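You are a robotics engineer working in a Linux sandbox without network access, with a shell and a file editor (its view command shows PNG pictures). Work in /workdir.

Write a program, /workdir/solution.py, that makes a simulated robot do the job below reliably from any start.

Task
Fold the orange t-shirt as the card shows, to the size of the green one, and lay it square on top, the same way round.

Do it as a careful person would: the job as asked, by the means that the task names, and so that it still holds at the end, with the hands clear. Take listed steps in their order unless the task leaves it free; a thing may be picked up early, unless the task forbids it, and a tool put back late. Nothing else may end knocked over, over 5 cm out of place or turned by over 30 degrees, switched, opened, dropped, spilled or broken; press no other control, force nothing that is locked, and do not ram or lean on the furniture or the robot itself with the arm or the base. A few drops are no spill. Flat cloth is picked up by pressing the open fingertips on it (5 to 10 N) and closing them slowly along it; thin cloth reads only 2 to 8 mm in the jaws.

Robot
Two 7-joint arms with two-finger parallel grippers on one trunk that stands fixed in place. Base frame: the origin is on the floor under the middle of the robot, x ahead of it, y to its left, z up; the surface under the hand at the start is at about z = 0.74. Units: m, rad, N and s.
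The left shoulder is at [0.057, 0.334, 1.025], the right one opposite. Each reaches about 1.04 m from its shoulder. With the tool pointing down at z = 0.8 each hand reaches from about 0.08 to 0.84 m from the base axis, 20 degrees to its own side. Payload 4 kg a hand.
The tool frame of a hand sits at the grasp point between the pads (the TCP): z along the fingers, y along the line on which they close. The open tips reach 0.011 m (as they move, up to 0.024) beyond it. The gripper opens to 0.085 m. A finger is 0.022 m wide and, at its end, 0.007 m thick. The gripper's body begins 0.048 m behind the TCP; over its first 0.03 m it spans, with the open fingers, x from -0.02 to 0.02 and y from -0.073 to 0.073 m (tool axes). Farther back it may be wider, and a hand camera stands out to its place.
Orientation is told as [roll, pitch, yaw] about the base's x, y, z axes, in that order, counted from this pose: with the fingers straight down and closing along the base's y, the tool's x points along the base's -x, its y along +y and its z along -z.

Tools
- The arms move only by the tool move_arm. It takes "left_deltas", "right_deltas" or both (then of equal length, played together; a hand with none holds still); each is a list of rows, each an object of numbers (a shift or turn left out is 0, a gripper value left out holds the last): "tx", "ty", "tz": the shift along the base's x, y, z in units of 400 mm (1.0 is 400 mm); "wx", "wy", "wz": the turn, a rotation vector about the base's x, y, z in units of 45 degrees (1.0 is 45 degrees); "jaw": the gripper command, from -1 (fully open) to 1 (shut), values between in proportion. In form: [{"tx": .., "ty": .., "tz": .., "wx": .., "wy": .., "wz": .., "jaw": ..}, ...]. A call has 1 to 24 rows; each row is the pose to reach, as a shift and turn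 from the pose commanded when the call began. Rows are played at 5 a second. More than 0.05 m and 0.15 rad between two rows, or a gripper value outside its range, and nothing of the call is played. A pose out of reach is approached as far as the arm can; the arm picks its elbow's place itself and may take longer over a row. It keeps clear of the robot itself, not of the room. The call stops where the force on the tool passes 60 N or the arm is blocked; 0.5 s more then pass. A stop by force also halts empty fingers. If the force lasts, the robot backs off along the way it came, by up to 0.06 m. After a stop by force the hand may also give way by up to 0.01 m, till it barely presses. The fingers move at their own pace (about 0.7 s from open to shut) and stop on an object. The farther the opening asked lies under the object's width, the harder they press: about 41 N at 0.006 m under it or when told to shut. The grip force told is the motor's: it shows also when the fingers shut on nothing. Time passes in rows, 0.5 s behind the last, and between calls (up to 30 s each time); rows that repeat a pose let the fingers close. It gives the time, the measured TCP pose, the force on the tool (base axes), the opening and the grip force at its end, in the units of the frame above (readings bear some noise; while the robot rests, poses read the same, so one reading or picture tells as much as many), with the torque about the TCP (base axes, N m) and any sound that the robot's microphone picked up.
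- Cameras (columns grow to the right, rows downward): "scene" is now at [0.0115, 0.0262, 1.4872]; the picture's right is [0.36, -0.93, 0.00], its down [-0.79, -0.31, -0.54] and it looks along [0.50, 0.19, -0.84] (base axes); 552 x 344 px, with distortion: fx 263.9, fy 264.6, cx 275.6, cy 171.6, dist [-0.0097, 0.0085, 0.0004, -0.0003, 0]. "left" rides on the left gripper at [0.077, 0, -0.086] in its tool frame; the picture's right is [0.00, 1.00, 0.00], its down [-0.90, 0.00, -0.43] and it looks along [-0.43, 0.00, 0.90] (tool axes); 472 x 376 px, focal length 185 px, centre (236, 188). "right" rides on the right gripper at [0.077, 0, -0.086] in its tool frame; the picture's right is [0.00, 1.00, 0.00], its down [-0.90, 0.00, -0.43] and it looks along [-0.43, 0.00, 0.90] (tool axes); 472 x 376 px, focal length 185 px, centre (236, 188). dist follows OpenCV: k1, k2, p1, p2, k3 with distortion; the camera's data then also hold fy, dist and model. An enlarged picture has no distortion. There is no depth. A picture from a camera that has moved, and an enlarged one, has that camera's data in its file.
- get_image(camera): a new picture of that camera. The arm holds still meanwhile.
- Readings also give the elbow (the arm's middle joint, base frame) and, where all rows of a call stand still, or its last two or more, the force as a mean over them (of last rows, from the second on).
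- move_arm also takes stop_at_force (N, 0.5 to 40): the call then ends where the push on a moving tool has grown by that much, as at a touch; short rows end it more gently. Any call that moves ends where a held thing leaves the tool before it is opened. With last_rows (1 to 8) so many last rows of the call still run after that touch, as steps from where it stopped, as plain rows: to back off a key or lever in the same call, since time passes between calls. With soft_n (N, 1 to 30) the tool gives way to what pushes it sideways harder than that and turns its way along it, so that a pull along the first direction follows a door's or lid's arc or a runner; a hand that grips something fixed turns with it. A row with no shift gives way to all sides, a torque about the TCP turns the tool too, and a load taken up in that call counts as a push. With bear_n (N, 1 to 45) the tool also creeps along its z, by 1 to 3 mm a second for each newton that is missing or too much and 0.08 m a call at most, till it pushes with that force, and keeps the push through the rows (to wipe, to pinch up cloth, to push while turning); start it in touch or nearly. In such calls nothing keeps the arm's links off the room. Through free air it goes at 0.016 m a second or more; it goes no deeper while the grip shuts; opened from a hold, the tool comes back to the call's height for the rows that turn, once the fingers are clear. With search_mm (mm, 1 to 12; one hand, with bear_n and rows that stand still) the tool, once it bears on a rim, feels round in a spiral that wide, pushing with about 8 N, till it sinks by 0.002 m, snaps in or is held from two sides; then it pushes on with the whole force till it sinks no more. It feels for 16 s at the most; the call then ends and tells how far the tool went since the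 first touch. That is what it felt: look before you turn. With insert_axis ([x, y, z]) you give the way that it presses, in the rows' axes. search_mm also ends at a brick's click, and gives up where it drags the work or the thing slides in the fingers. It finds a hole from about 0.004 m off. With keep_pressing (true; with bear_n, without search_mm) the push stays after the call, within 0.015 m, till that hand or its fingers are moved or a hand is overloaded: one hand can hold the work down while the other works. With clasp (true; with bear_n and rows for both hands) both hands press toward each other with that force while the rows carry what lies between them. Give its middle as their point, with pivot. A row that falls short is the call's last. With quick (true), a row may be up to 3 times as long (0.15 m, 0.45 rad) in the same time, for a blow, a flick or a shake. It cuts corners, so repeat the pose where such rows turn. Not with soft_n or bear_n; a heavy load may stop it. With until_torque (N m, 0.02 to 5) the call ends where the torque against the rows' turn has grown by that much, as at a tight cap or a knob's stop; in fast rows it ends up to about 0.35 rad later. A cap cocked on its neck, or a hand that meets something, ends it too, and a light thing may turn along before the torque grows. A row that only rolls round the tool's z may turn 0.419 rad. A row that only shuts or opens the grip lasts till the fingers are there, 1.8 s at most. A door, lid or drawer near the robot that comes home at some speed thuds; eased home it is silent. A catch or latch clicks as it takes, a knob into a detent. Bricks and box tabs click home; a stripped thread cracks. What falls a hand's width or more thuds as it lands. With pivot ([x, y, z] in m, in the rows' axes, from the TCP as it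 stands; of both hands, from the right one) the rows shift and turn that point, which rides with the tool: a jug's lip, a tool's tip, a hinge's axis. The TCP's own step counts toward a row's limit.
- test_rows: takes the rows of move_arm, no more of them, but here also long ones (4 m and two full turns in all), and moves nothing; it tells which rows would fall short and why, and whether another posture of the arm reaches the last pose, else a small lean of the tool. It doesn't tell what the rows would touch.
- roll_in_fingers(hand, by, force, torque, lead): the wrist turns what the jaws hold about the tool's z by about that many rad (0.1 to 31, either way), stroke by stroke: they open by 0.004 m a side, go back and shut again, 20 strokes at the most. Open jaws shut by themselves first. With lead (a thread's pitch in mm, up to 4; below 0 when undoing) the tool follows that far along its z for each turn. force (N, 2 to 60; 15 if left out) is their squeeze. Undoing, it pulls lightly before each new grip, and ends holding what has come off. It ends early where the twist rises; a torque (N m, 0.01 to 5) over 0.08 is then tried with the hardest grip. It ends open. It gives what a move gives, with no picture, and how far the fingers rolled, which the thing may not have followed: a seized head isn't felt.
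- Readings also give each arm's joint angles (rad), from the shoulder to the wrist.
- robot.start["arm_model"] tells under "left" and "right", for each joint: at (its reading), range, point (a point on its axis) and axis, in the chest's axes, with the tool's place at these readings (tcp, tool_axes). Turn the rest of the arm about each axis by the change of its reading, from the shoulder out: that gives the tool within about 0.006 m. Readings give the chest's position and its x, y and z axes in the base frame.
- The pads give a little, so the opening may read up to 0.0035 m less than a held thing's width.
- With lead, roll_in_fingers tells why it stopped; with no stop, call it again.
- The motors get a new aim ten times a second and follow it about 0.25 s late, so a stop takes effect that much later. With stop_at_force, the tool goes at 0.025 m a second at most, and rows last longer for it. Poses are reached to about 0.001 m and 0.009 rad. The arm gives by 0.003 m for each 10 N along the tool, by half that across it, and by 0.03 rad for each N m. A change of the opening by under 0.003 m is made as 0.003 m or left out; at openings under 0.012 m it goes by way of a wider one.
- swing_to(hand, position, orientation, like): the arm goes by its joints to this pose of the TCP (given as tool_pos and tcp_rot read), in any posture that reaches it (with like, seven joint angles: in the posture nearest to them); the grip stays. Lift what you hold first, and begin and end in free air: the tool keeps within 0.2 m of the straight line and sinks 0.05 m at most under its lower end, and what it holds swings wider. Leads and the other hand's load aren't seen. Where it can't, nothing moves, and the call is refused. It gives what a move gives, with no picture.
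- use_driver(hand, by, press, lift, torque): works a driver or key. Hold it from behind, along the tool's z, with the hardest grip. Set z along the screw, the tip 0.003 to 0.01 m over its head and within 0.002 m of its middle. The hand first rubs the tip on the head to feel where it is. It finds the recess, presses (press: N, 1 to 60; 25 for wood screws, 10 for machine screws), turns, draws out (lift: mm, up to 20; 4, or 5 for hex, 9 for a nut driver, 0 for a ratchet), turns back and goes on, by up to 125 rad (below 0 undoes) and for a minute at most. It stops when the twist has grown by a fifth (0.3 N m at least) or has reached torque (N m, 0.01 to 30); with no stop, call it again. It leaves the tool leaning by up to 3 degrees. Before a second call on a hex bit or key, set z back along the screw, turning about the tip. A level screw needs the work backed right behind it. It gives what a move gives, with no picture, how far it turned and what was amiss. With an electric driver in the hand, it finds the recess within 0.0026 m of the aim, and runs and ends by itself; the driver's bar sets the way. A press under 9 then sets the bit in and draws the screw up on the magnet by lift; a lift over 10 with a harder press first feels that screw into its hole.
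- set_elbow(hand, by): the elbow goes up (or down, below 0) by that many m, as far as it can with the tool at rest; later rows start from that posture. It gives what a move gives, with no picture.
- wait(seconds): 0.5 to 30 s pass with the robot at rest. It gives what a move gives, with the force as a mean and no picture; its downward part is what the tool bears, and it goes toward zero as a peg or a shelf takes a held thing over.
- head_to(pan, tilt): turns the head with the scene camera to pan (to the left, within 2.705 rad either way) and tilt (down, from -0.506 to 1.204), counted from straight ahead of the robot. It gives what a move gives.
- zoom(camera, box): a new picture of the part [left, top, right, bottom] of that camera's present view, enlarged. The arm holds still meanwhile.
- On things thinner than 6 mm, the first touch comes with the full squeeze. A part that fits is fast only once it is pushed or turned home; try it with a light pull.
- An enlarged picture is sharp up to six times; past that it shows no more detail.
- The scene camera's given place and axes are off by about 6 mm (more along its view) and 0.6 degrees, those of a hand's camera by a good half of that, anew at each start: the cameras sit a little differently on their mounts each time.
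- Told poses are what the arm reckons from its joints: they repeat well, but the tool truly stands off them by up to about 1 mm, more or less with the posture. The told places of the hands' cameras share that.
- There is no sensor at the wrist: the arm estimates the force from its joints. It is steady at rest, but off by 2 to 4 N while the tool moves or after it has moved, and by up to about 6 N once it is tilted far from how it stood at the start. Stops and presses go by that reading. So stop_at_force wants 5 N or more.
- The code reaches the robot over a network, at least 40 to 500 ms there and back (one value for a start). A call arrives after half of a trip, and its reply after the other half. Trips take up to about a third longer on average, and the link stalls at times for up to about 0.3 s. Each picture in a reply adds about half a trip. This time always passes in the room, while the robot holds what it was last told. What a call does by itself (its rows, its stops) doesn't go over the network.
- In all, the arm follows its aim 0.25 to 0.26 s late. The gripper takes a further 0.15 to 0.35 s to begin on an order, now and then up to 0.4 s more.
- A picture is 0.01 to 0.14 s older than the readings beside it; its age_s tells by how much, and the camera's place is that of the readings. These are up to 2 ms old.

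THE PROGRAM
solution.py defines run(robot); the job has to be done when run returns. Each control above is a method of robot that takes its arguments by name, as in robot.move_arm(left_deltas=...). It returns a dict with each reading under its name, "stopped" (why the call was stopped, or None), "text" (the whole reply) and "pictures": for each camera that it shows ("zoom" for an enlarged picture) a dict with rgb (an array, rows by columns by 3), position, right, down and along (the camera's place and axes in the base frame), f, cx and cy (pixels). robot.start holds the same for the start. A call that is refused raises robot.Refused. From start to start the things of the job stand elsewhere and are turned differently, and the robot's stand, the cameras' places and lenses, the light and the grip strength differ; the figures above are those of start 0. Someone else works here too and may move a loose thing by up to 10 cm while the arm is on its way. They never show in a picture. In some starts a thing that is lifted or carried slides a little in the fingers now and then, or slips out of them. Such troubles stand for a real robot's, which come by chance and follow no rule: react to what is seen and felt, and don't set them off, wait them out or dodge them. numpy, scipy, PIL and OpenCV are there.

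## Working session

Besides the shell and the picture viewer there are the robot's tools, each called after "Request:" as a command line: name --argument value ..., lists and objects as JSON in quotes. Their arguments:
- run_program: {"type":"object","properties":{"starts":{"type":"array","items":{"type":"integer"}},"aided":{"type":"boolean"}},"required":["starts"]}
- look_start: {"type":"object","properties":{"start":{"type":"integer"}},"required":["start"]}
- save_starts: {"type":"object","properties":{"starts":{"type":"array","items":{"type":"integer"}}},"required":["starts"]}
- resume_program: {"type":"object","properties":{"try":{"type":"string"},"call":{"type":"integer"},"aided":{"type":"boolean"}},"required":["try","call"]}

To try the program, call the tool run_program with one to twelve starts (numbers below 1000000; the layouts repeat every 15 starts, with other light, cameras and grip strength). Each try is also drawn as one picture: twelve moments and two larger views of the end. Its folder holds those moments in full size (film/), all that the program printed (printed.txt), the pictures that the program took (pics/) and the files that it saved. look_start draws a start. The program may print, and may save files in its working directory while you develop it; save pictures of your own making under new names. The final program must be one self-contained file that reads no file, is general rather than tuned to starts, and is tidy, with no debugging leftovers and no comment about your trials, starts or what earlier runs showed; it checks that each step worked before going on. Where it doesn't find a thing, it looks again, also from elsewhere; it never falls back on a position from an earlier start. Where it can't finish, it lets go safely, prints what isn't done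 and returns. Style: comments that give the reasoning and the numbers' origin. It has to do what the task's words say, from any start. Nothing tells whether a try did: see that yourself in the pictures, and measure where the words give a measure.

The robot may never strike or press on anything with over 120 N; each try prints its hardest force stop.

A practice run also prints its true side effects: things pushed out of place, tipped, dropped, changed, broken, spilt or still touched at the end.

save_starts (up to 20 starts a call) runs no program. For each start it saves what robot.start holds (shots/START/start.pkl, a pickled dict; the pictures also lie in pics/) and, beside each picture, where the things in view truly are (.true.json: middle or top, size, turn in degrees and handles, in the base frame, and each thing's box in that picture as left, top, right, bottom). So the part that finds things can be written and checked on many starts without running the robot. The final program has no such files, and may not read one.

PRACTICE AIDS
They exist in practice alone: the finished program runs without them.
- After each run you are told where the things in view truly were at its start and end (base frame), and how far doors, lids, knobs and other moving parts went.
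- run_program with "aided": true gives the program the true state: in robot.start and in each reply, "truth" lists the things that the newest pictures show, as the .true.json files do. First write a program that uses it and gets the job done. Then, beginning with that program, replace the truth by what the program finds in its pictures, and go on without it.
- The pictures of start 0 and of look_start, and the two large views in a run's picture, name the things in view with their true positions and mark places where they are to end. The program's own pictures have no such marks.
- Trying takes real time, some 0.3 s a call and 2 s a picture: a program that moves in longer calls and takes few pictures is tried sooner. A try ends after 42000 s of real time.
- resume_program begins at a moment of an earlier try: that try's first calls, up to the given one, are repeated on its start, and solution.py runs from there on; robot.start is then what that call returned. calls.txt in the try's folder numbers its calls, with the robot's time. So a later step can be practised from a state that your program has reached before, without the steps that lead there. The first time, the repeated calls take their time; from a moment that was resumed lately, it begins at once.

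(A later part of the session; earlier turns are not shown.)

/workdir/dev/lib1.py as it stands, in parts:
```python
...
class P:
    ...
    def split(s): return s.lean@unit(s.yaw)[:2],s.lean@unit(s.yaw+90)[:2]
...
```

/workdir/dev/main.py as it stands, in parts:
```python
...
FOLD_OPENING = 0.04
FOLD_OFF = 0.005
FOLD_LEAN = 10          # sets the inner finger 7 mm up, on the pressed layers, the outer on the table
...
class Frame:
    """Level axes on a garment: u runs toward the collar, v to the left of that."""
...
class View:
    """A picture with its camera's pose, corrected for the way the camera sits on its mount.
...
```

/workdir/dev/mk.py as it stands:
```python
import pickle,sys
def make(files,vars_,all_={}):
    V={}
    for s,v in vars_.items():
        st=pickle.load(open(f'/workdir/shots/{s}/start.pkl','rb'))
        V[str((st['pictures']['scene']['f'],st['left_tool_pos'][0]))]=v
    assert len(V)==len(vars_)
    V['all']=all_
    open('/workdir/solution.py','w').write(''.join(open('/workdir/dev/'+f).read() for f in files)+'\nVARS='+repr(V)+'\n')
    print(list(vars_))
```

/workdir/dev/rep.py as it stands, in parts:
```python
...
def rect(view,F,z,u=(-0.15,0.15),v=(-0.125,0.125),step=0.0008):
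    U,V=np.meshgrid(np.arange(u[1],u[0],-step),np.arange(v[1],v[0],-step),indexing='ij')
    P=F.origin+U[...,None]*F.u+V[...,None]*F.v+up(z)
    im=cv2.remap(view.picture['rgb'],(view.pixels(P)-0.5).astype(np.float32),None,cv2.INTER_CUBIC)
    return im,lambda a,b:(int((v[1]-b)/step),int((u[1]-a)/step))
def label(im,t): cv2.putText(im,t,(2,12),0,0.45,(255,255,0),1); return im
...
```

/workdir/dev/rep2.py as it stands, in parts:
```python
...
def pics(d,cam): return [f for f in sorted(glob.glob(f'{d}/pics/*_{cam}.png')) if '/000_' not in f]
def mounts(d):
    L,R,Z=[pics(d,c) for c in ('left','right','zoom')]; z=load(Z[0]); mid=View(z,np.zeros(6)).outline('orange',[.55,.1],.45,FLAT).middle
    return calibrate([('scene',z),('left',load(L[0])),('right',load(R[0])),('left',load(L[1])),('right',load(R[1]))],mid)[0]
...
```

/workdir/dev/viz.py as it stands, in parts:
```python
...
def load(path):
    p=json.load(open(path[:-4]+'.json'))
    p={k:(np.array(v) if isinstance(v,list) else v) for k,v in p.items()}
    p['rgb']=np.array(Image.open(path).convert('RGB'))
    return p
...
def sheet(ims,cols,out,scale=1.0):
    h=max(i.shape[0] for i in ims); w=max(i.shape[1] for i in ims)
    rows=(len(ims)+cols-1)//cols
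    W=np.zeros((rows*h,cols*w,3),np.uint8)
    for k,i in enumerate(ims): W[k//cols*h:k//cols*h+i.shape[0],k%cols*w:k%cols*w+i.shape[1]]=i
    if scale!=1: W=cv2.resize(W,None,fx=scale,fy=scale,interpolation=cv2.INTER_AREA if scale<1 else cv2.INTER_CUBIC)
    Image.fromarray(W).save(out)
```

```bash
cd /workdir/dev; timeout 500 python fake2.py /workdir/dev/main_019.py 0 3 2>&1 | tail -12; V=1 timeout 200 python fake2.py /workdir/dev/main.py 0 2>&1 | sed -n 20,62p | cut -c1-170
```

```text
folded and on the pile: 0.222 x 0.180 m on a pile of 0.221 x 0.180, edges within 0.017, 0.001 sticks out
0 calls 92 t 144 pinches 4 cpu 4
folded and on the pile: 0.221 x 0.180 m on a pile of 0.221 x 0.180, edges within 0.016, 0.001 sticks out
3 calls 92 t 144 pinches 4 cpu 4
   20 zoom [0.49  0.374 1.03 ] [ 0.49  -0.146  1.03 ] {'left': 0.085, 'right': 0.085}
   21 move 8  [0.28  0.205 0.813] [ 0.394 -0.108  0.813] {'left': 0.04, 'right': 0.03}
   22 image right [0.28  0.205 0.813] [ 0.394 -0.108  0.813] {'left': 0.04, 'right': 0.03}
   23 image left [0.28  0.205 0.813] [ 0.394 -0.108  0.813] {'left': 0.04, 'right': 0.03}
   24 move 3  [0.28  0.205 0.743] [ 0.394 -0.108  0.743] {'left': 0.04, 'right': 0.03}
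   25 move 15 7 [0.297 0.207 0.743] [ 0.406 -0.107  0.743] {'left': 0.0, 'right': 0.0}
   26 move 14  [0.555 0.228 0.755] [ 0.517 -0.098  0.759] {'left': 0.0, 'right': 0.0}
   27 move 9  [0.59  0.231 0.798] [ 0.552 -0.095  0.802] {'left': 0.03, 'right': 0.03}
   28 move 2  [0.59  0.231 0.858] [ 0.552 -0.095  0.862] {'left': 0.03, 'right': 0.03}
   29 move 6  [0.49  0.375 1.03 ] [ 0.49  -0.145  1.03 ] {'left': 0.03, 'right': 0.03}
   30 zoom [0.49  0.375 1.03 ] [ 0.49  -0.145  1.03 ] {'left': 0.03, 'right': 0.03}
   31 move 1  [0.49  0.376 1.03 ] [ 0.49  -0.144  1.03 ] {'left': 0.03, 'right': 0.03}
   32 zoom [0.49  0.376 1.03 ] [ 0.49  -0.144  1.03 ] {'left': 0.03, 'right': 0.03}
   33 move 6  [0.449 0.237 0.816] [ 0.473 -0.051  0.816] {'left': 0.0, 'right': 0.0}
   34 image right [0.449 0.237 0.816] [ 0.473 -0.051  0.816] {'left': 0.0, 'right': 0.0}
   35 image left [0.449 0.237 0.816] [ 0.473 -0.051  0.816] {'left': 0.0, 'right': 0.0}
   36 move 3  [0.449 0.237 0.746] [ 0.473 -0.051  0.746] {'left': 0.0, 'right': 0.0}
   37 move 10 5 [0.39  0.243 0.746] [ 0.39  -0.046  0.746] {'left': 0.0, 'right': 0.0}
   38 move 2  [0.39  0.243 0.808] [ 0.39  -0.046  0.808] {'left': 0.0, 'right': 0.0}
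   39 move 7  [0.49  0.369 1.03 ] [ 0.49  -0.151  1.03 ] {'left': 0.0, 'right': 0.0}
   40 zoom [0.49  0.369 1.03 ] [ 0.49  -0.151  1.03 ] {'left': 0.0, 'right': 0.0}
   41 move 8  [0.7   0.228 0.813] [ 0.614 -0.095  0.813] {'left': 0.04, 'right': 0.03}
   42 image right [0.7   0.228 0.813] [ 0.614 -0.095  0.813] {'left': 0.04, 'right': 0.03}
   43 image left [0.7   0.228 0.813] [ 0.614 -0.095  0.813] {'left': 0.04, 'right': 0.03}
   44 move 3  [0.7   0.228 0.743] [ 0.614 -0.095  0.743] {'left': 0.04, 'right': 0.03}
   45 move 15 7 [0.683 0.228 0.743] [ 0.602 -0.095  0.743] {'left': 0.0, 'right': 0.0}
   46 move 14  [0.427 0.228 0.755] [ 0.49  -0.095  0.759] {'left': 0.0, 'right': 0.0}
   47 move 9  [0.392 0.228 0.798] [ 0.455 -0.095  0.802] {'left': 0.03, 'right': 0.03}
   48 move 2  [0.392 0.228 0.858] [ 0.455 -0.095  0.862] {'left': 0.03, 'right': 0.03}
   49 move 6  [0.49  0.372 1.03 ] [ 0.49  -0.148  1.03 ] {'left': 0.03, 'right': 0.03}
   50 zoom [0.49  0.372 1.03 ] [ 0.49  -0.148  1.03 ] {'left': 0.03, 'right': 0.03}
   51 move 1  [0.49  0.365 1.03 ] [ 0.49  -0.155  1.03 ] {'left': 0.03, 'right': 0.03}
   52 zoom [0.49  0.365 1.03 ] [ 0.49  -0.155  1.03 ] {'left': 0.03, 'right': 0.03}
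trying again: the shirt doesn't lie as a straight strip
   53 move 2  [0.49  0.365 1.03 ] [ 0.49  -0.155  1.03 ] {'left': 0.03, 'right': 0.03}
   54 move 1  [0.49  0.365 1.06 ] [ 0.49  -0.155  1.06 ] {'left': 0.03, 'right': 0.03}
   55 move 1  [0.49  0.364 1.03 ] [ 0.49  -0.156  1.03 ] {'left': 0.03, 'right': 0.03}
   56 zoom [0.49  0.364 1.03 ] [ 0.49  -0.156  1.03 ] {'left': 0.03, 'right': 0.03}
trying again: the shirt doesn't lie as a straight strip
   57 move 2  [0.49  0.364 1.03 ] [ 0.49  -0.156  1.03 ] {'left': 0.03, 'right': 0.03}
   58 move 1  [0.49  0.364 1.06 ] [ 0.49  -0.156  1.06 ] {'left': 0.03, 'right': 0.03}
   59 move 1  [0.49  0.365 1.03 ] [ 0.49  -0.155  1.03 ] {'left': 0.03, 'right': 0.03}
   60 zoom [0.49  0.365 1.03 ] [ 0.49  -0.155  1.03 ] {'left': 0.03, 'right': 0.03}
```

```bash
cd /workdir/dev; python -c "
from mk import make
B=dict(FOLD_OFF=0.007,FOLD_OPENING=0.036); C=dict(FOLD_LEAN=5)
make(['main.py','h2.py'],{0:{},1:B,2:C,3:{},4:B,5:C,6:{},7:B,8:C,9:{},10:B,12:C})"
```

```text
[0, 1, 2, 3, 4, 5, 6, 7, 8, 9, 10, 12]
```

Request:
run_program --starts '[0,1,2,3,4,5,6,7,8,9,10,12]' --aided true

```text
start 0: the program ran to its end; ended at 216 s after 98 calls; force stops 0; side effects: none; picture: runs/027_start0/film.png
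truly, at the start (base frame, m): orange t-shirt middle [0.53, 0.116, 0.742], its own corners (two of the hem, then the upper outer ends) [[0.715, -0.101, 0.742], [0.383, -0.129, 0.742], [0.268, 0.209, 0.743], [0.771, 0.252, 0.743]], the middle of its top edge [0.512, 0.318, 0.742], 100% lying open; folded green t-shirt middle [0.492, -0.331, 0.78], turned -72.0 degrees; folded blue t-shirt middle [0.49, -0.325, 0.759], turned -75.0 degrees; pile board middle [0.489, -0.329, 0.744], turned -74.0 degrees; folding card middle [0.787, -0.369, 0.873], turned -86.0 degrees
truly, at the end (base frame, m): orange t-shirt middle [0.483, -0.332, 0.805], its own corners (two of the hem, then the upper outer ends) [[0.571, -0.264, 0.801], [0.589, -0.337, 0.8], [0.494, -0.29, 0.807], [0.522, -0.38, 0.8]], the middle of its top edge [0.59, -0.282, 0.792], 26% lying open; folded green t-shirt middle [0.492, -0.331, 0.78], turned -72.0 degrees; folded blue t-shirt middle [0.49, -0.325, 0.759], turned -75.0 degrees; pile board middle [0.489, -0.329, 0.744], turned -74.0 degrees; folding card middle [0.787, -0.369, 0.873], turned -86.0 degrees
folded and on the pile: 0.228 x 0.179 m on a pile of 0.220 x 0.179, edges within 0.009, 0.005 sticks out

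start 1: the program ran to its end; ended at 221 s after 104 calls; force stops 0; side effects: none; picture: runs/027_start1/film.png
truly, at the start (base frame, m): orange t-shirt middle [0.53, 0.153, 0.742], its own corners (two of the hem, then the upper outer ends) [[0.381, 0.397, 0.742], [0.713, 0.372, 0.742], [0.772, 0.02, 0.743], [0.269, 0.058, 0.743]], the middle of its top edge [0.514, -0.048, 0.742], 100% lying open; folded green t-shirt middle [0.415, -0.273, 0.78], turned -106.0 degrees; folded blue t-shirt middle [0.413, -0.269, 0.759], turned -109.0 degrees; pile board middle [0.413, -0.269, 0.744], turned -107.0 degrees
truly, at the end (base frame, m): orange t-shirt middle [0.407, -0.267, 0.807], its own corners (two of the hem, then the upper outer ends) [[0.519, -0.258, 0.801], [0.483, -0.335, 0.797], [0.445, -0.217, 0.802], [0.433, -0.325, 0.819]], the middle of its top edge [0.514, -0.299, 0.792], 25% lying open; folded green t-shirt middle [0.415, -0.273, 0.78], turned -106.0 degrees; folded blue t-shirt middle [0.413, -0.269, 0.759], turned -109.0 degrees; pile board middle [0.413, -0.269, 0.744], turned -107.0 degrees; folding card middle [0.743, -0.307, 0.873], turned -91.0 degrees
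folded and on the pile: 0.228 x 0.175 m on a pile of 0.221 x 0.180, edges within 0.010, 0.009 sticks out

start 2: the program ran to its end; ended at 175 s after 104 calls; force stops 0; side effects: none; picture: runs/027_start2/film.png
truly, at the start (base frame, m): orange t-shirt middle [0.58, 0.203, 0.742], its own corners (two of the hem, then the upper outer ends) [[0.408, 0.431, 0.742], [0.74, 0.44, 0.742], [0.836, 0.096, 0.743], [0.331, 0.082, 0.743]], the middle of its top edge [0.586, 0.001, 0.742], 100% lying open; folded green t-shirt middle [0.486, -0.223, 0.78], turned -106.0 degrees; folded blue t-shirt middle [0.484, -0.22, 0.759], turned -109.0 degrees; pile board middle [0.484, -0.22, 0.744], turned -107.0 degrees
truly, at the end (base frame, m): orange t-shirt middle [0.471, -0.218, 0.805], its own corners (two of the hem, then the upper outer ends) [[0.584, -0.208, 0.802], [0.561, -0.277, 0.803], [0.493, -0.175, 0.8], [0.495, -0.259, 0.803]], the middle of its top edge [0.579, -0.253, 0.795], 25% lying open; folded green t-shirt middle [0.486, -0.223, 0.78], turned -106.0 degrees; folded blue t-shirt middle [0.484, -0.22, 0.759], turned -109.0 degrees; pile board middle [0.484, -0.22, 0.744], turned -107.0 degrees; folding card middle [0.86, -0.255, 0.873], turned -94.0 degrees
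folded and on the pile: 0.232 x 0.176 m on a pile of 0.223 x 0.181, edges within 0.008, 0.005 sticks out

start 3: the program ran to its end; ended at 187 s after 104 calls; force stops 0; side effects: none; picture: runs/027_start3/film.png
truly, at the start (base frame, m): orange t-shirt middle [0.529, 0.103, 0.742], its own corners (two of the hem, then the upper outer ends) [[0.388, 0.351, 0.742], [0.719, 0.317, 0.742], [0.769, -0.037, 0.743], [0.267, 0.015, 0.743]], the middle of its top edge [0.509, -0.098, 0.742], 100% lying open; folded green t-shirt middle [0.474, -0.307, 0.78], turned -63.0 degrees; folded blue t-shirt middle [0.47, -0.308, 0.759], turned -66.0 degrees; pile board middle [0.47, -0.306, 0.744], turned -64.0 degrees
truly, at the end (base frame, m): orange t-shirt middle [0.454, -0.31, 0.803], its own corners (two of the hem, then the upper outer ends) [[0.526, -0.238, 0.795], [0.563, -0.295, 0.797], [0.443, -0.244, 0.799], [0.509, -0.337, 0.805]], the middle of its top edge [0.562, -0.257, 0.792], 26% lying open; folded green t-shirt middle [0.474, -0.307, 0.78], turned -63.0 degrees; folded blue t-shirt middle [0.47, -0.308, 0.759], turned -66.0 degrees; pile board middle [0.47, -0.306, 0.744], turned -64.0 degrees; folding card middle [0.777, -0.351, 0.873], turned -87.0 degrees
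folded and on the pile: 0.233 x 0.173 m on a pile of 0.222 x 0.180, edges within 0.012, 0.009 sticks out

start 4: the program ran to its end; ended at 194 s after 104 calls; force stops 0; side effects: none; picture: runs/027_start4/film.png
truly, at the start (base frame, m): orange t-shirt middle [0.53, 0.166, 0.742], its own corners (two of the hem, then the upper outer ends) [[0.712, -0.054, 0.742], [0.379, -0.077, 0.742], [0.27, 0.263, 0.743], [0.774, 0.298, 0.743]], the middle of its top edge [0.516, 0.368, 0.742], 100% lying open; folded green t-shirt middle [0.415, -0.25, 0.78], turned -112.0 degrees; folded blue t-shirt middle [0.414, -0.242, 0.759], turned -115.0 degrees; pile board middle [0.414, -0.246, 0.744], turned -113.0 degrees
truly, at the end (base frame, m): orange t-shirt middle [0.403, -0.247, 0.805], its own corners (two of the hem, then the upper outer ends) [[0.509, -0.255, 0.804], [0.479, -0.317, 0.796], [0.457, -0.222, 0.803], [0.391, -0.31, 0.801]], the middle of its top edge [0.508, -0.291, 0.792], 25% lying open; folded green t-shirt middle [0.415, -0.25, 0.78], turned -112.0 degrees; folded blue t-shirt middle [0.413, -0.242, 0.759], turned -115.0 degrees; pile board middle [0.414, -0.246, 0.744], turned -113.0 degrees; folding card middle [0.778, -0.317, 0.873], turned -82.0 degrees
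folded and on the pile: 0.232 x 0.173 m on a pile of 0.223 x 0.181, edges within 0.011, 0.007 sticks out

start 5: the program ran to its end; ended at 220 s after 101 calls; force stops 0; side effects: none; picture: runs/027_start5/film.png
truly, at the start (base frame, m): orange t-shirt middle [0.53, 0.116, 0.742], its own corners (two of the hem, then the upper outer ends) [[0.697, -0.115, 0.742], [0.364, -0.116, 0.742], [0.277, 0.23, 0.743], [0.782, 0.232, 0.743]], the middle of its top edge [0.529, 0.319, 0.742], 100% lying open; folded green t-shirt middle [0.417, -0.373, 0.78], turned -101.0 degrees; folded blue t-shirt middle [0.415, -0.373, 0.759], turned -104.0 degrees; pile board middle [0.414, -0.369, 0.744], turned -102.0 degrees
truly, at the end (base frame, m): orange t-shirt middle [0.405, -0.368, 0.806], its own corners (two of the hem, then the upper outer ends) [[0.51, -0.343, 0.806], [0.486, -0.424, 0.797], [0.453, -0.331, 0.807], [0.422, -0.43, 0.801]], the middle of its top edge [0.521, -0.384, 0.792], 25% lying open; folded green t-shirt middle [0.417, -0.373, 0.78], turned -101.0 degrees; folded blue t-shirt middle [0.415, -0.373, 0.759], turned -104.0 degrees; pile board middle [0.414, -0.369, 0.744], turned -102.0 degrees
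folded and on the pile: 0.228 x 0.180 m on a pile of 0.221 x 0.180, edges within 0.005, 0.009 sticks out

start 6: the program ran to its end; ended at 173 s after 110 calls; force stops 0; side effects: none; picture: runs/027_start6/film.png
truly, at the start (base frame, m): orange t-shirt middle [0.529, 0.216, 0.742], its own corners (two of the hem, then the upper outer ends) [[0.717, 0.001, 0.742], [0.386, -0.03, 0.742], [0.267, 0.306, 0.743], [0.77, 0.354, 0.743]], the middle of its top edge [0.51, 0.418, 0.742], 100% lying open; folded green t-shirt middle [0.382, -0.214, 0.78], turned -93.0 degrees; folded blue t-shirt middle [0.38, -0.214, 0.759], turned -95.0 degrees; pile board middle [0.379, -0.211, 0.744], turned -94.0 degrees
truly, at the end (base frame, m): orange t-shirt middle [0.365, -0.212, 0.805], its own corners (two of the hem, then the upper outer ends) [[0.464, -0.17, 0.802], [0.438, -0.253, 0.804], [0.395, -0.165, 0.804], [0.388, -0.266, 0.812]], the middle of its top edge [0.487, -0.21, 0.792], 27% lying open; folded green t-shirt middle [0.382, -0.214, 0.78], turned -93.0 degrees; folded blue t-shirt middle [0.38, -0.214, 0.759], turned -95.0 degrees; pile board middle [0.379, -0.211, 0.744], turned -94.0 degrees
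folded and on the pile: 0.236 x 0.182 m on a pile of 0.221 x 0.181, edges within 0.013, 0.003 sticks out

start 7: the program ran to its end; ended at 191 s after 106 calls; force stops 0; side effects: none; picture: runs/027_start7/film.png
truly, at the start (base frame, m): orange t-shirt middle [0.53, 0.116, 0.742], its own corners (two of the hem, then the upper outer ends) [[0.697, -0.116, 0.742], [0.364, -0.116, 0.742], [0.278, 0.231, 0.743], [0.782, 0.231, 0.743]], the middle of its top edge [0.53, 0.319, 0.742], 100% lying open; folded green t-shirt middle [0.478, -0.302, 0.78], turned -96.0 degrees; folded blue t-shirt middle [0.477, -0.304, 0.759], turned -99.0 degrees; pile board middle [0.476, -0.298, 0.744], turned -97.0 degrees; folding card middle [0.779, -0.354, 0.873], turned -91.0 degrees
truly, at the end (base frame, m): orange t-shirt middle [0.466, -0.295, 0.803], its own corners (two of the hem, then the upper outer ends) [[0.552, -0.246, 0.797], [0.527, -0.425, 0.783], [0.568, -0.274, 0.793], [0.486, -0.335, 0.795]], the middle of its top edge [0.588, -0.256, 0.792], 32% lying open; folded green t-shirt middle [0.478, -0.302, 0.78], turned -96.0 degrees; folded blue t-shirt middle [0.477, -0.304, 0.759], turned -99.0 degrees; pile board middle [0.476, -0.298, 0.744], turned -97.0 degrees; folding card middle [0.779, -0.354, 0.873], turned -91.0 degrees
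not done: laying it square and neat (0.250 x 0.197 m on a pile of 0.221 x 0.180, edges within 0.024, 0.024 sticks out)

start 8: the program ran to its end; ended at 214 s after 101 calls; force stops 0; side effects: none; picture: runs/027_start8/film.png
truly, at the start (base frame, m): orange t-shirt middle [0.53, 0.116, 0.742], its own corners (two of the hem, then the upper outer ends) [[0.707, -0.108, 0.742], [0.374, -0.123, 0.742], [0.272, 0.219, 0.743], [0.777, 0.242, 0.743]], the middle of its top edge [0.52, 0.318, 0.742], 100% lying open; folded green t-shirt middle [0.473, -0.371, 0.78], turned -77.0 degrees; folded blue t-shirt middle [0.472, -0.362, 0.759], turned -80.0 degrees; pile board middle [0.469, -0.369, 0.744], turned -79.0 degrees; folding card middle [0.757, -0.362, 0.873], turned -91.0 degrees
truly, at the end (base frame, m): orange t-shirt middle [0.458, -0.382, 0.805], its own corners (two of the hem, then the upper outer ends) [[0.55, -0.319, 0.799], [0.558, -0.395, 0.795], [0.486, -0.329, 0.804], [0.497, -0.437, 0.803]], the middle of its top edge [0.571, -0.359, 0.792], 26% lying open; folded green t-shirt middle [0.473, -0.371, 0.78], turned -77.0 degrees; folded blue t-shirt middle [0.472, -0.362, 0.759], turned -80.0 degrees; pile board middle [0.469, -0.369, 0.744], turned -79.0 degrees; folding card middle [0.757, -0.362, 0.873], turned -91.0 degrees
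folded and on the pile: 0.230 x 0.179 m on a pile of 0.221 x 0.180, edges within 0.012, 0.009 sticks out

start 9: the program ran to its end; ended at 186 s after 104 calls; force stops 0; side effects: none; picture: runs/027_start9/film.png
truly, at the start (base frame, m): orange t-shirt middle [0.529, 0.116, 0.742], its own corners (two of the hem, then the upper outer ends) [[0.717, -0.099, 0.742], [0.386, -0.13, 0.742], [0.267, 0.207, 0.743], [0.77, 0.254, 0.743]], the middle of its top edge [0.51, 0.318, 0.742], 100% lying open; folded green t-shirt middle [0.463, -0.295, 0.78], turned -93.0 degrees; folded blue t-shirt middle [0.461, -0.296, 0.759], turned -96.0 degrees; pile board middle [0.46, -0.292, 0.744], turned -95.0 degrees
truly, at the end (base frame, m): orange t-shirt middle [0.452, -0.294, 0.806], its own corners (two of the hem, then the upper outer ends) [[0.56, -0.265, 0.8], [0.542, -0.337, 0.795], [0.482, -0.252, 0.805], [0.471, -0.359, 0.805]], the middle of its top edge [0.566, -0.29, 0.796], 25% lying open; folded green t-shirt middle [0.463, -0.295, 0.78], turned -93.0 degrees; folded blue t-shirt middle [0.461, -0.296, 0.759], turned -96.0 degrees; pile board middle [0.46, -0.292, 0.744], turned -95.0 degrees; folding card middle [0.796, -0.352, 0.873], turned -92.0 degrees
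folded and on the pile: 0.228 x 0.170 m on a pile of 0.220 x 0.179, edges within 0.013, 0.006 sticks out

start 10: the program ran to its end; ended at 226 s after 105 calls; force stops 0; side effects: none; picture: runs/027_start10/film.png
truly, at the start (base frame, m): orange t-shirt middle [0.529, 0.103, 0.742], its own corners (two of the hem, then the upper outer ends) [[0.385, 0.35, 0.742], [0.716, 0.319, 0.742], [0.77, -0.034, 0.743], [0.268, 0.012, 0.743]], the middle of its top edge [0.511, -0.098, 0.742], 100% lying open
truly, at the end (base frame, m): orange t-shirt middle [0.457, -0.359, 0.804], its own corners (two of the hem, then the upper outer ends) [[0.557, -0.379, 0.805], [0.532, -0.436, 0.804], [0.506, -0.324, 0.799], [0.472, -0.422, 0.805]], the middle of its top edge [0.562, -0.414, 0.792], 26% lying open; folded green t-shirt middle [0.471, -0.37, 0.78], turned -118.0 degrees; folded blue t-shirt middle [0.469, -0.362, 0.759], turned -121.0 degrees; pile board middle [0.47, -0.366, 0.744], turned -119.0 degrees; folding card middle [0.827, -0.374, 0.873], turned -84.0 degrees
folded and on the pile: 0.240 x 0.174 m on a pile of 0.223 x 0.181, edges within 0.013, 0.005 sticks out

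start 12: the program ran to its end; ended at 183 s after 101 calls; force stops 0; side effects: none; picture: runs/027_start12/film.png
truly, at the start (base frame, m): orange t-shirt middle [0.53, 0.116, 0.742], its own corners (two of the hem, then the upper outer ends) [[0.711, -0.104, 0.742], [0.379, -0.126, 0.742], [0.27, 0.214, 0.743], [0.774, 0.247, 0.743]], the middle of its top edge [0.516, 0.318, 0.742], 100% lying open; folded green t-shirt middle [0.455, -0.347, 0.78], turned -82.0 degrees; folded blue t-shirt middle [0.455, -0.338, 0.759], turned -84.0 degrees; pile board middle [0.452, -0.344, 0.744], turned -83.0 degrees; folding card middle [0.777, -0.362, 0.873], turned -89.0 degrees
truly, at the end (base frame, m): orange t-shirt middle [0.451, -0.349, 0.805], its own corners (two of the hem, then the upper outer ends) [[0.546, -0.281, 0.795], [0.552, -0.375, 0.797], [0.486, -0.292, 0.809], [0.491, -0.398, 0.805]], the middle of its top edge [0.556, -0.316, 0.793], 25% lying open; folded green t-shirt middle [0.455, -0.347, 0.78], turned -82.0 degrees; folded blue t-shirt middle [0.455, -0.338, 0.759], turned -84.0 degrees; pile board middle [0.452, -0.344, 0.744], turned -83.0 degrees; folding card middle [0.777, -0.362, 0.873], turned -89.0 degrees
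folded and on the pile: 0.229 x 0.180 m on a pile of 0.221 x 0.180, edges within 0.016, 0.008 sticks out
```

```bash
cd /workdir/dev; cp main_019.py ../solution.py; cp main.py main_027.py; python rep3.py 027; grep -H offsets ../runs/027_start*/log.txt | sed 's/.*start//;s/.log.txt:offsets//' | awk '{a[$1]=a[$1]" | "$2" "$3} END{for(k in a)print k,a[k]}' | sort -n
```

```text
  0 {} packet 222 [172, 173, 173]
     hung w[6.6, 7.3] neck[12, 180] hem[31, 186][-33, 189] >h[-46, -45]n[109, 16] >h[-49, -47]n[108, 16]
     end top 0.831 neck[108, 16] u[-113, 117] v[-90, 98] box[231, 188] widths[176, 181, 185] out 5 ang 1.3
  1 {'FOLD_OFF': 0.007, 'FOLD_OPENING': 0.036} packet 221 [171, 172, 172]
     hung w[7.1, 6.5] neck[17, 187] hem[46, 189][-31, 186] >h[-47, -45]n[114, 16] >h[-47, -60]n[112, 10] >h[-49, -72]n[105, 2] >h[-51, -76]n[103, -1]
     end top 0.833 neck[102, 2] u[-112, 113] v[-86, 102] box[225, 188] widths[163, 172, 187] out 9 ang 1.9
  2 {'FOLD_LEAN': 5} packet 224 [170, 169, 168]
     hung w[7.2, 8.0] neck[-7, 183] hem[33, 189][-33, 183] >h[-48, -46]n[103, -5] >h[-54, -50]n[102, -4] >h[-59, -54]n[101, -4] >h[-62, -57]n[100, -4]
     end top 0.826 neck[98, -3] u[-118, 110] v[-87, 95] box[228, 181] widths[173, 173, 180] out 5 ang 1.5
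  3 {} packet 221 [169, 171, 170]
     hung w[7.1, 7.5] neck[6, 178] hem[37, 182][-26, 183] >h[-46, -43]n[109, 9] >h[-47, -54]n[108, 9] >h[-47, -63]n[106, 8] >h[-47, -70]n[102, 3]
     end top 0.827 neck[101, 5] u[-121, 109] v[-84, 98] box[230, 182] widths[170, 169, 181] out 9 ang 2.4
  4 {'FOLD_OFF': 0.007, 'FOLD_OPENING': 0.036} packet 226 [174, 174, 175]
     hung w[6.7, 6.7] neck[-4, 184] hem[29, 189][-35, 183] >h[-47, -44]n[104, -7] >h[-53, -44]n[104, -6] >h[-58, -44]n[103, -5] >h[-61, -44]n[102, -3]
     end top 0.828 neck[102, -3] u[-115, 116] v[-96, 89] box[231, 185] widths[174, 172, 183] out 8 ang -1.0
  5 {'FOLD_LEAN': 5} packet 223 [174, 177, 176]
     hung w[6.8, 6.8] neck[4, 186] hem[42, 194][-29, 183] >h[-47, -46]n[114, 6] >h[-61, -58]n[110, 9] >h[-66, -64]n[104, 8]
     end top 0.829 neck[104, 9] u[-117, 114] v[-93, 100] box[231, 193] widths[177, 178, 192] out 8 ang 0.9
  6 {} packet 226 [175, 177, 177]
     hung w[6.4, 6.8] neck[-1, 195] hem[39, 191][-39, 177] >h[-47, -45]n[119, -1] >h[-55, -49]n[118, 1] >h[-63, -53]n[116, 3] >h[-69, -57]n[114, 5] >h[-75, -62]n[110, 8] >h[-80, -67]n[106, 9]
     end top 0.829 neck[105, 9] u[-123, 117] v[-91, 100] box[240, 191] widths[182, 183, 180] out 3 ang 3.2
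  7 {'FOLD_OFF': 0.007, 'FOLD_OPENING': 0.036} packet 224 [170, 172, 174]
     hung w[7.2, 2.0] neck[45, 204] hem[50, 194][-74, 195] >h[-47, -44]n[123, 49] >h[-62, -59]n[121, 53] >h[-77, -74]n[117, 56] >h[-92, -89]n[105, 57]
     end top 0.833 neck[105, 57] u[-129, 129] v[-117, 111] box[258, 228] widths[175, 212, 224] out 18 ang 3.5
  8 {'FOLD_LEAN': 5} packet 225 [172, 173, 175]
     hung w[6.5, 7.2] neck[-12, 185] hem[23, 190][-39, 184] >h[-47, -45]n[115, -9] >h[-60, -45]n[110, -2] >h[-68, -47]n[106, 3]
     end top 0.827 neck[98, -10] u[-121, 108] v[-104, 87] box[229, 192] widths[178, 178, 190] out 8 ang -1.3
  9 {} packet 221 [172, 178, 177]
     hung w[7.2, 7.2] neck[1, 183] hem[28, 190][-39, 187] >h[-47, -47]n[107, 9] >h[-52, -50]n[107, 10] >h[-56, -53]n[105, 10] >h[-59, -55]n[104, 10]
     end top 0.827 neck[103, 10] u[-116, 113] v[-84, 96] box[228, 180] widths[173, 168, 177] out 6 ang 2.4
 10 {'FOLD_OFF': 0.007, 'FOLD_OPENING': 0.036} packet 226 [169, 171, 172]
     hung w[6.8, 6.8] neck[7, 188] hem[30, 182][-27, 187] >h[-48, -46]n[117, 9] >h[-57, -61]n[113, 7] >h[-64, -74]n[105, 4] >h[-68, -76]n[102, 3]
     end top 0.826 neck[101, 4] u[-126, 113] v[-83, 95] box[239, 179] widths[170, 169, 178] out 5 ang 1.1
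 12 {'FOLD_LEAN': 5} packet 226 [172, 172, 171]
     hung w[6.0, 7.1] neck[0, 183] hem[39, 196][-43, 188] >h[-48, -45]n[112, 12] >h[-57, -48]n[109, 15] >h[-65, -52]n[104, 18]
     end top 0.83 neck[104, 17] u[-113, 119] v[-91, 103] box[232, 194] widths[174, 177, 190] out 8 ang 5.2
0  | 2.9 -0.3 | 1.7 0.1
1  | 7.9 6.7 | 6.7 4.2 | 3.3 0.8 | 1.1 -0.0
2  | 4.9 -0.5 | 4.6 -0.3 | 3.0 -0.4 | 2.4 -0.3
3  | 5.9 4.0 | 4.5 3.7 | 2.6 3.1 | -0.9 1.2
4  | 1.5 -3.6 | 0.5 -3.2 | -0.2 -2.5 | -0.9 -2.1
5  | 12.7 -0.5 | 6.1 0.4 | 1.0 0.4
6  | 5.7 -1.7 | 6.2 -1.2 | 5.1 -0.8 | 5.5 -0.3 | 4.5 -0.0 | 0.9 0.5
7  | 24.0 -1.4 | 20.2 -1.1 | 20.0 -1.6 | 0.0 0.0
8  | 6.5 -4.9 | 5.2 -2.8 | 1.3 -1.1
9  | 4.0 -0.7 | 3.6 -0.6 | 2.7 -0.4 | 2.4 -0.0
10  | 12.3 3.0 | 10.4 1.9 | 3.1 -0.2 | 0.3 -0.2
12  | 6.1 -2.2 | 6.0 -1.5 | 2.8 0.1
```

View /tmp/a.png

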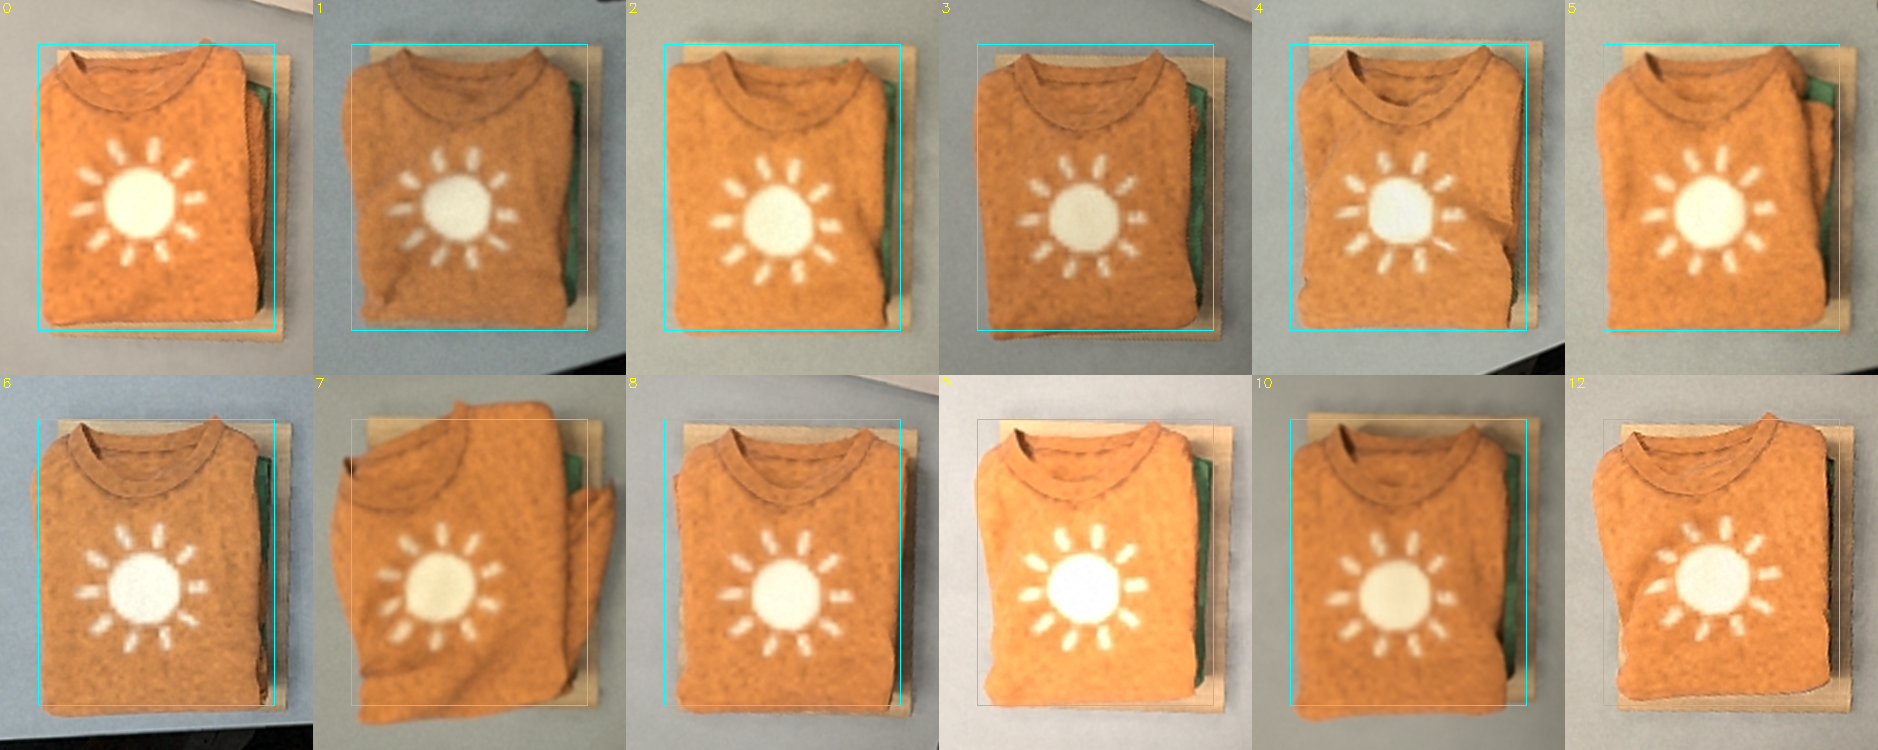

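View /tmp/b.png

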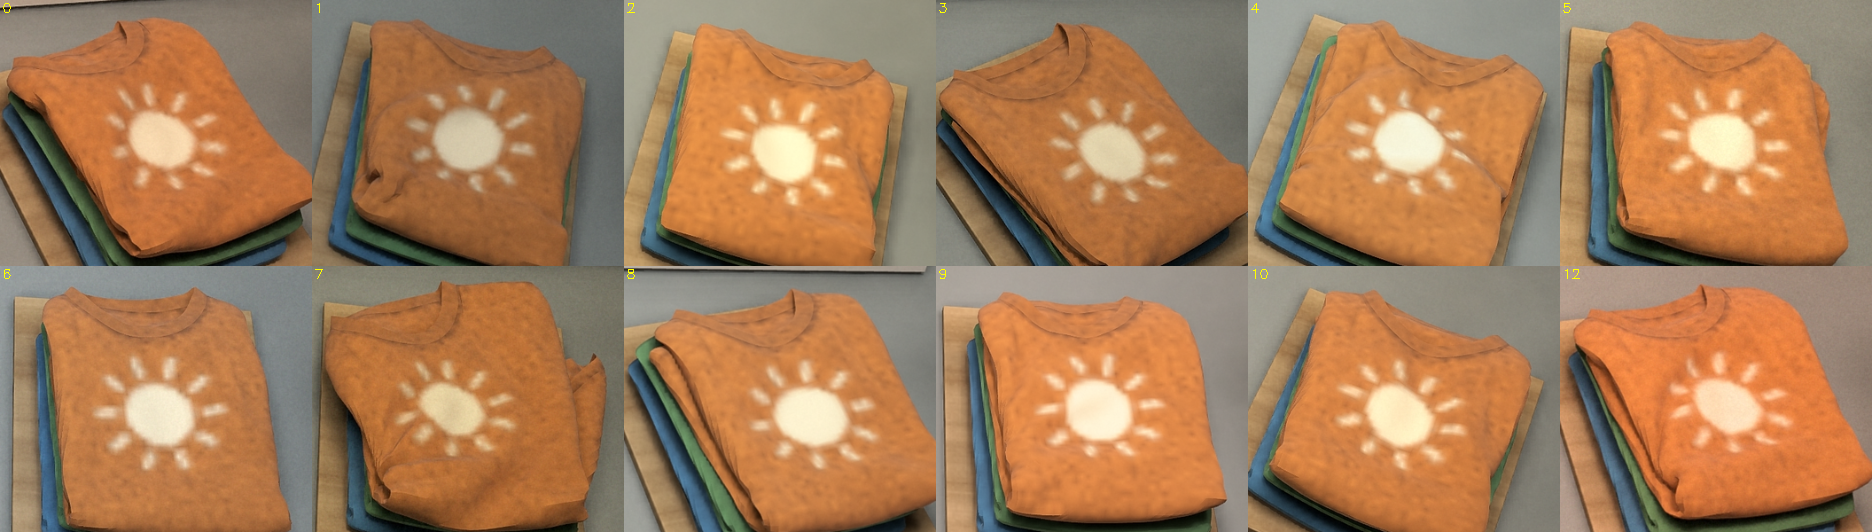

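```bash
cd /workdir/dev; python - <<'E'
import re,json,glob,numpy as np
for pre in ('026','027'):
  for d in sorted(glob.glob(f'/workdir/runs/{pre}_start*'),key=lambda s:int(s.split('start')[1])):
    t=open(d+'/log.txt').read()
    T=[(m[1],json.loads(m[2])) for m in re.finditer(r'TRUTH (\w+) (\{.*\})',t)]
    print(d[-11:],t.splitlines()[0][:45].ljust(45),[ (tag[0],np.round(np.array(x['w'])*1e3,1).tolist()) for tag,x in T if tag in('pinch','hung')])
E
ls ../runs/019_start31512; head -c 600 ../runs/019_start31512/calls.txt
```

```text
/026_start0 {}                                            [('p', [3.5, 3.5]), ('p', [4.6, 3.8]), ('p', [3.5, 3.2]), ('p', [8.4, 8.0]), ('h', [7.7, 7.7])]
/026_start1 {}                                            [('p', [4.1, 4.4]), ('p', [3.6, 4.1]), ('p', [4.1, 4.8]), ('p', [8.3, 7.7]), ('h', [7.7, 6.8]), ('h', [7.7, 6.8])]
/026_start2 {}                                            [('p', [4.4, 4.0]), ('p', [3.6, 3.2]), ('p', [4.8, 5.2]), ('p', [7.6, 7.6]), ('h', [7.6, 6.8]), ('h', [7.2, 6.8]), ('h', [7.2, 6.8])]
/026_start3 {}                                            [('p', [4.4, 4.4]), ('p', [4.4, 4.8]), ('p', [5.1, 7.5]), ('p', [8.5, 8.2]), ('h', [7.5, 7.1]), ('h', [7.1, 6.8]), ('h', [7.1, 6.8])]
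/026_start4 {}                                            [('p', [4.1, 4.1]), ('p', [2.9, 4.9]), ('p', [4.1, 4.9]), ('p', [8.1, 7.2]), ('h', [7.2, 6.7])]
/026_start5 {}                                            [('p', [4.3, 4.3]), ('p', [4.0, 4.3]), ('p', [2.9, 3.6]), ('p', [7.6, 8.5]), ('h', [7.2, 7.6]), ('h', [7.2, 7.6])]
/026_start6 {}                                            [('p', [4.0, 4.8]), ('p', [4.4, 4.8]), ('p', [4.0, 3.3]), ('p', [7.3, 8.4]), ('h', [6.8, 7.7])]
/026_start7 {}                                            [('p', [4.8, 4.8]), ('p', [4.8, 4.4]), ('p', [4.8, 2.8]), ('p', [8.4, 8.0]), ('h', [7.6, 7.2]), ('h', [7.2, 7.2])]
026_start10 {}                                            [('p', [3.1, 4.0]), ('p', [4.3, 3.7]), ('p', [4.3, 3.7]), ('p', [6.8, 8.4]), ('h', [6.5, 7.7])]
026_start11 {}                                            [('p', [4.4, 4.4]), ('p', [4.8, 4.0]), ('p', [4.0, 2.4]), ('p', [6.8, 7.6]), ('h', [6.4, 7.2])]
026_start12 {}                                            [('p', [3.6, 4.4]), ('p', [4.1, 4.4]), ('p', [4.1, 4.1]), ('p', [6.8, 7.1]), ('h', [6.5, 6.8])]
026_start13 {}                                            [('p', [4.0, 4.5]), ('p', [4.0, 4.5]), ('p', [4.0, 3.5]), ('p', [8.0, 8.0]), ('h', [7.7, 7.7])]
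/027_start0 {}                                            [('p', [3.8, 4.6]), ('p', [3.8, 4.6]), ('p', [3.5, 3.2]), ('p', [7.7, 8.0]), ('h', [6.6, 7.3])]
/027_start1 {'FOLD_OFF': 0.007, 'FOLD_OPENING': 0.036}    [('p', [4.1, 4.1]), ('p', [3.6, 3.6]), ('p', [5.3, 2.7]), ('p', [8.3, 7.1]), ('h', [7.1, 6.5])]
/027_start2 {'FOLD_LEAN': 5}                              [('p', [4.4, 2.8]), ('p', [4.4, 2.0]), ('p', [4.4, 3.2]), ('p', [8.0, 8.4]), ('h', [7.2, 8.0])]
/027_start3 {}                                            [('p', [4.4, 4.4]), ('p', [4.8, 4.4]), ('p', [4.8, 6.8]), ('p', [8.5, 8.5]), ('h', [7.1, 7.5])]
/027_start4 {'FOLD_OFF': 0.007, 'FOLD_OPENING': 0.036}    [('p', [4.1, 5.2]), ('p', [4.3, 4.3]), ('p', [3.5, 2.3]), ('p', [7.2, 7.5]), ('h', [6.7, 6.7])]
/027_start5 {'FOLD_LEAN': 5}                              [('p', [4.3, 3.6]), ('p', [4.3, 4.3]), ('p', [4.3, 4.3]), ('p', [7.6, 7.2]), ('h', [6.8, 6.8])]
/027_start6 {}                                            [('p', [4.4, 3.3]), ('p', [4.4, 5.3]), ('p', [4.8, 3.3]), ('p', [6.8, 7.9]), ('h', [6.4, 6.8])]
/027_start7 {'FOLD_OFF': 0.007, 'FOLD_OPENING': 0.036}    [('p', [4.4, 5.2]), ('p', [2.4, 4.0]), ('p', [4.4, 3.6]), ('p', [8.0, 4.4]), ('h', [7.2, 2.0])]
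/027_start8 {'FOLD_LEAN': 5}                              [('p', [3.6, 3.6]), ('p', [4.0, 4.3]), ('p', [3.6, 3.2]), ('p', [7.2, 7.2]), ('h', [6.5, 7.2])]
/027_start9 {}                                            [('p', [4.3, 3.1]), ('p', [4.3, 4.8]), ('p', [4.3, 3.1]), ('p', [7.7, 7.9]), ('h', [7.2, 7.2])]
027_start10 {'FOLD_OFF': 0.007, 'FOLD_OPENING': 0.036}    [('p', [4.3, 4.0]), ('p', [4.3, 3.1]), ('p', [4.0, 4.3]), ('p', [8.1, 7.7]), ('h', [6.8, 6.8])]
027_start12 {'FOLD_LEAN': 5}                              [('p', [4.1, 4.8]), ('p', [4.1, 4.4]), ('p', [3.6, 2.7]), ('p', [6.8, 7.7]), ('h', [6.0, 7.1])]
calls.txt
film
film.png
pics
printed.txt
solution.py
1 1.3 s head_to
2 1.8 s get_image
3 8.4 s swing_to
4 22.5 s swing_to
5 22.9 s get_image
6 23.5 s get_image
7 34.4 s swing_to
8 45.0 s swing_to
9 45.4 s get_image
10 46.0 s get_image
11 46.7 s zoom
12 48.2 s get_image
13 49.0 s zoom
14 49.9 s get_image
15 51.1 s zoom
16 54.0 s move_arm
17 54.4 s get_image
18 55.2 s zoom
19 58.2 s move_arm
20 58.7 s zoom
21 61.9 s move_arm
22 62.4 s get_image
23 63.1 s get_image
24 64.8 s move_arm
25 68.3 s move_arm
26 72.0 s move_arm
27 74.8 s move_arm
28 76.3 s move_arm
29 78.8 s move_arm
30 79.2 s zoom
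31 80.7 s move_arm
32 81.1 s zoom
33 83.7 s move_arm
34 8
```

```bash
cd /workdir/dev; cat rep2.py | head -60; ls ../runs/027_start12/pics | tail -30
```

```text
# rep2.py pre "start gx gy yaw neckx necky midx midy; ..." : top views and measures for clean runs
from rep import rect,label,mm
from main import *
from viz import load,sheet
import sys,glob,os
def pics(d,cam): return [f for f in sorted(glob.glob(f'{d}/pics/*_{cam}.png')) if '/000_' not in f]
def mounts(d):
    L,R,Z=[pics(d,c) for c in ('left','right','zoom')]; z=load(Z[0]); mid=View(z,np.zeros(6)).outline('orange',[.55,.1],.45,FLAT).middle
    return calibrate([('scene',z),('left',load(L[0])),('right',load(R[0])),('left',load(L[1])),('right',load(R[1]))],mid)[0]
if __name__=='__main__':
    pre=sys.argv[1]; ims=[]; sc=[]
    for row in open(f'/workdir/dev/truth_{pre}.txt').read().strip().split('\n'):
        n,*t=row.split(); t=list(map(float,t)); d=f'/workdir/runs/{pre}_start{n}'; M=mounts(d); F=Frame(t[:2],t[2]+90)
        v=View(load(pics(d,'right')[-1]),M['right']); rim=v.outline('orange',F.origin,0.22,0.803); pk=measure_packet(rim,F.deg); u,w=F.uv(rim.points)
        area=cv2.contourArea(np.float32(np.c_[u,w])); lays=len(pics(d,'left'))
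        print(n,'neck',mm(F.uv(np.array([*t[3:5],0]))),'mid',mm(F.uv(np.array([*t[5:7],0]))),'| u',mm([u.min(),u.max()]),'v',mm([w.min(),w.max()]),'box',mm([np.ptp(u),np.ptp(w)]),'LW',mm([pk.length,pk.width]),'out',mm(pk.stick_out),'ang %.1f'%wrap(pk.frame.deg-F.deg),'fill %.2f'%(area/np.ptp(u)/np.ptp(w)))
        im,px=rect(v,F,0.803); cv2.rectangle(im,px(.1145,.0945),px(-.1145,-.0945),(0,255,255),1); ims.append(label(im,n))
    sheet(ims,6,'/tmp/a.png')
091_zoom.json
091_zoom.png
093_zoom.json
093_zoom.png
094_zoom.json
094_zoom.png
097_left.json
097_left.png
098_right.json
098_right.png
104_zoom.json
104_zoom.png
105_zoom.json
105_zoom.png
108_left.json
108_left.png
109_right.json
109_right.png
111_left.json
111_left.png
112_right.json
112_right.png
114_left.json
114_left.png
115_right.json
115_right.png
121_right.json
121_right.png
122_zoom.json
122_zoom.png
```

```bash
cd /workdir/dev; cat > nk.py <<'E'
from rep2 import *
import re,json,pickle
pre=sys.argv[1]; ims=[]
for n in sys.argv[2].split(','):
    d=f'/workdir/runs/{pre}_start{n}'; t=open(d+'/log.txt').read(); M=mounts(d)
    T=[(m[1],json.loads(m[2])) for m in re.finditer(r'TRUTH (\w+) (\{.*\})',t)]; g=T[-1][1]['g']; F=Frame(g['centre'],g['yaw']+90)
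    k=sum(tag=='laid' for tag,_ in T)
    for cam,f in (('left',pics(d,'left')[-k]),('right',pics(d,'right')[-k-1])):
        v=View(load(f),M[cam]); im,px=rect(v,F,0.803); cv2.rectangle(im,px(.1145,.0945),px(-.1145,-.0945),(0,255,255),1); ims.append(label(im,n+cam))
sheet(ims,6,'/tmp/a.png')
E
python nk.py 027 12,0,8,5,2,9
```

```text
(no output)
```

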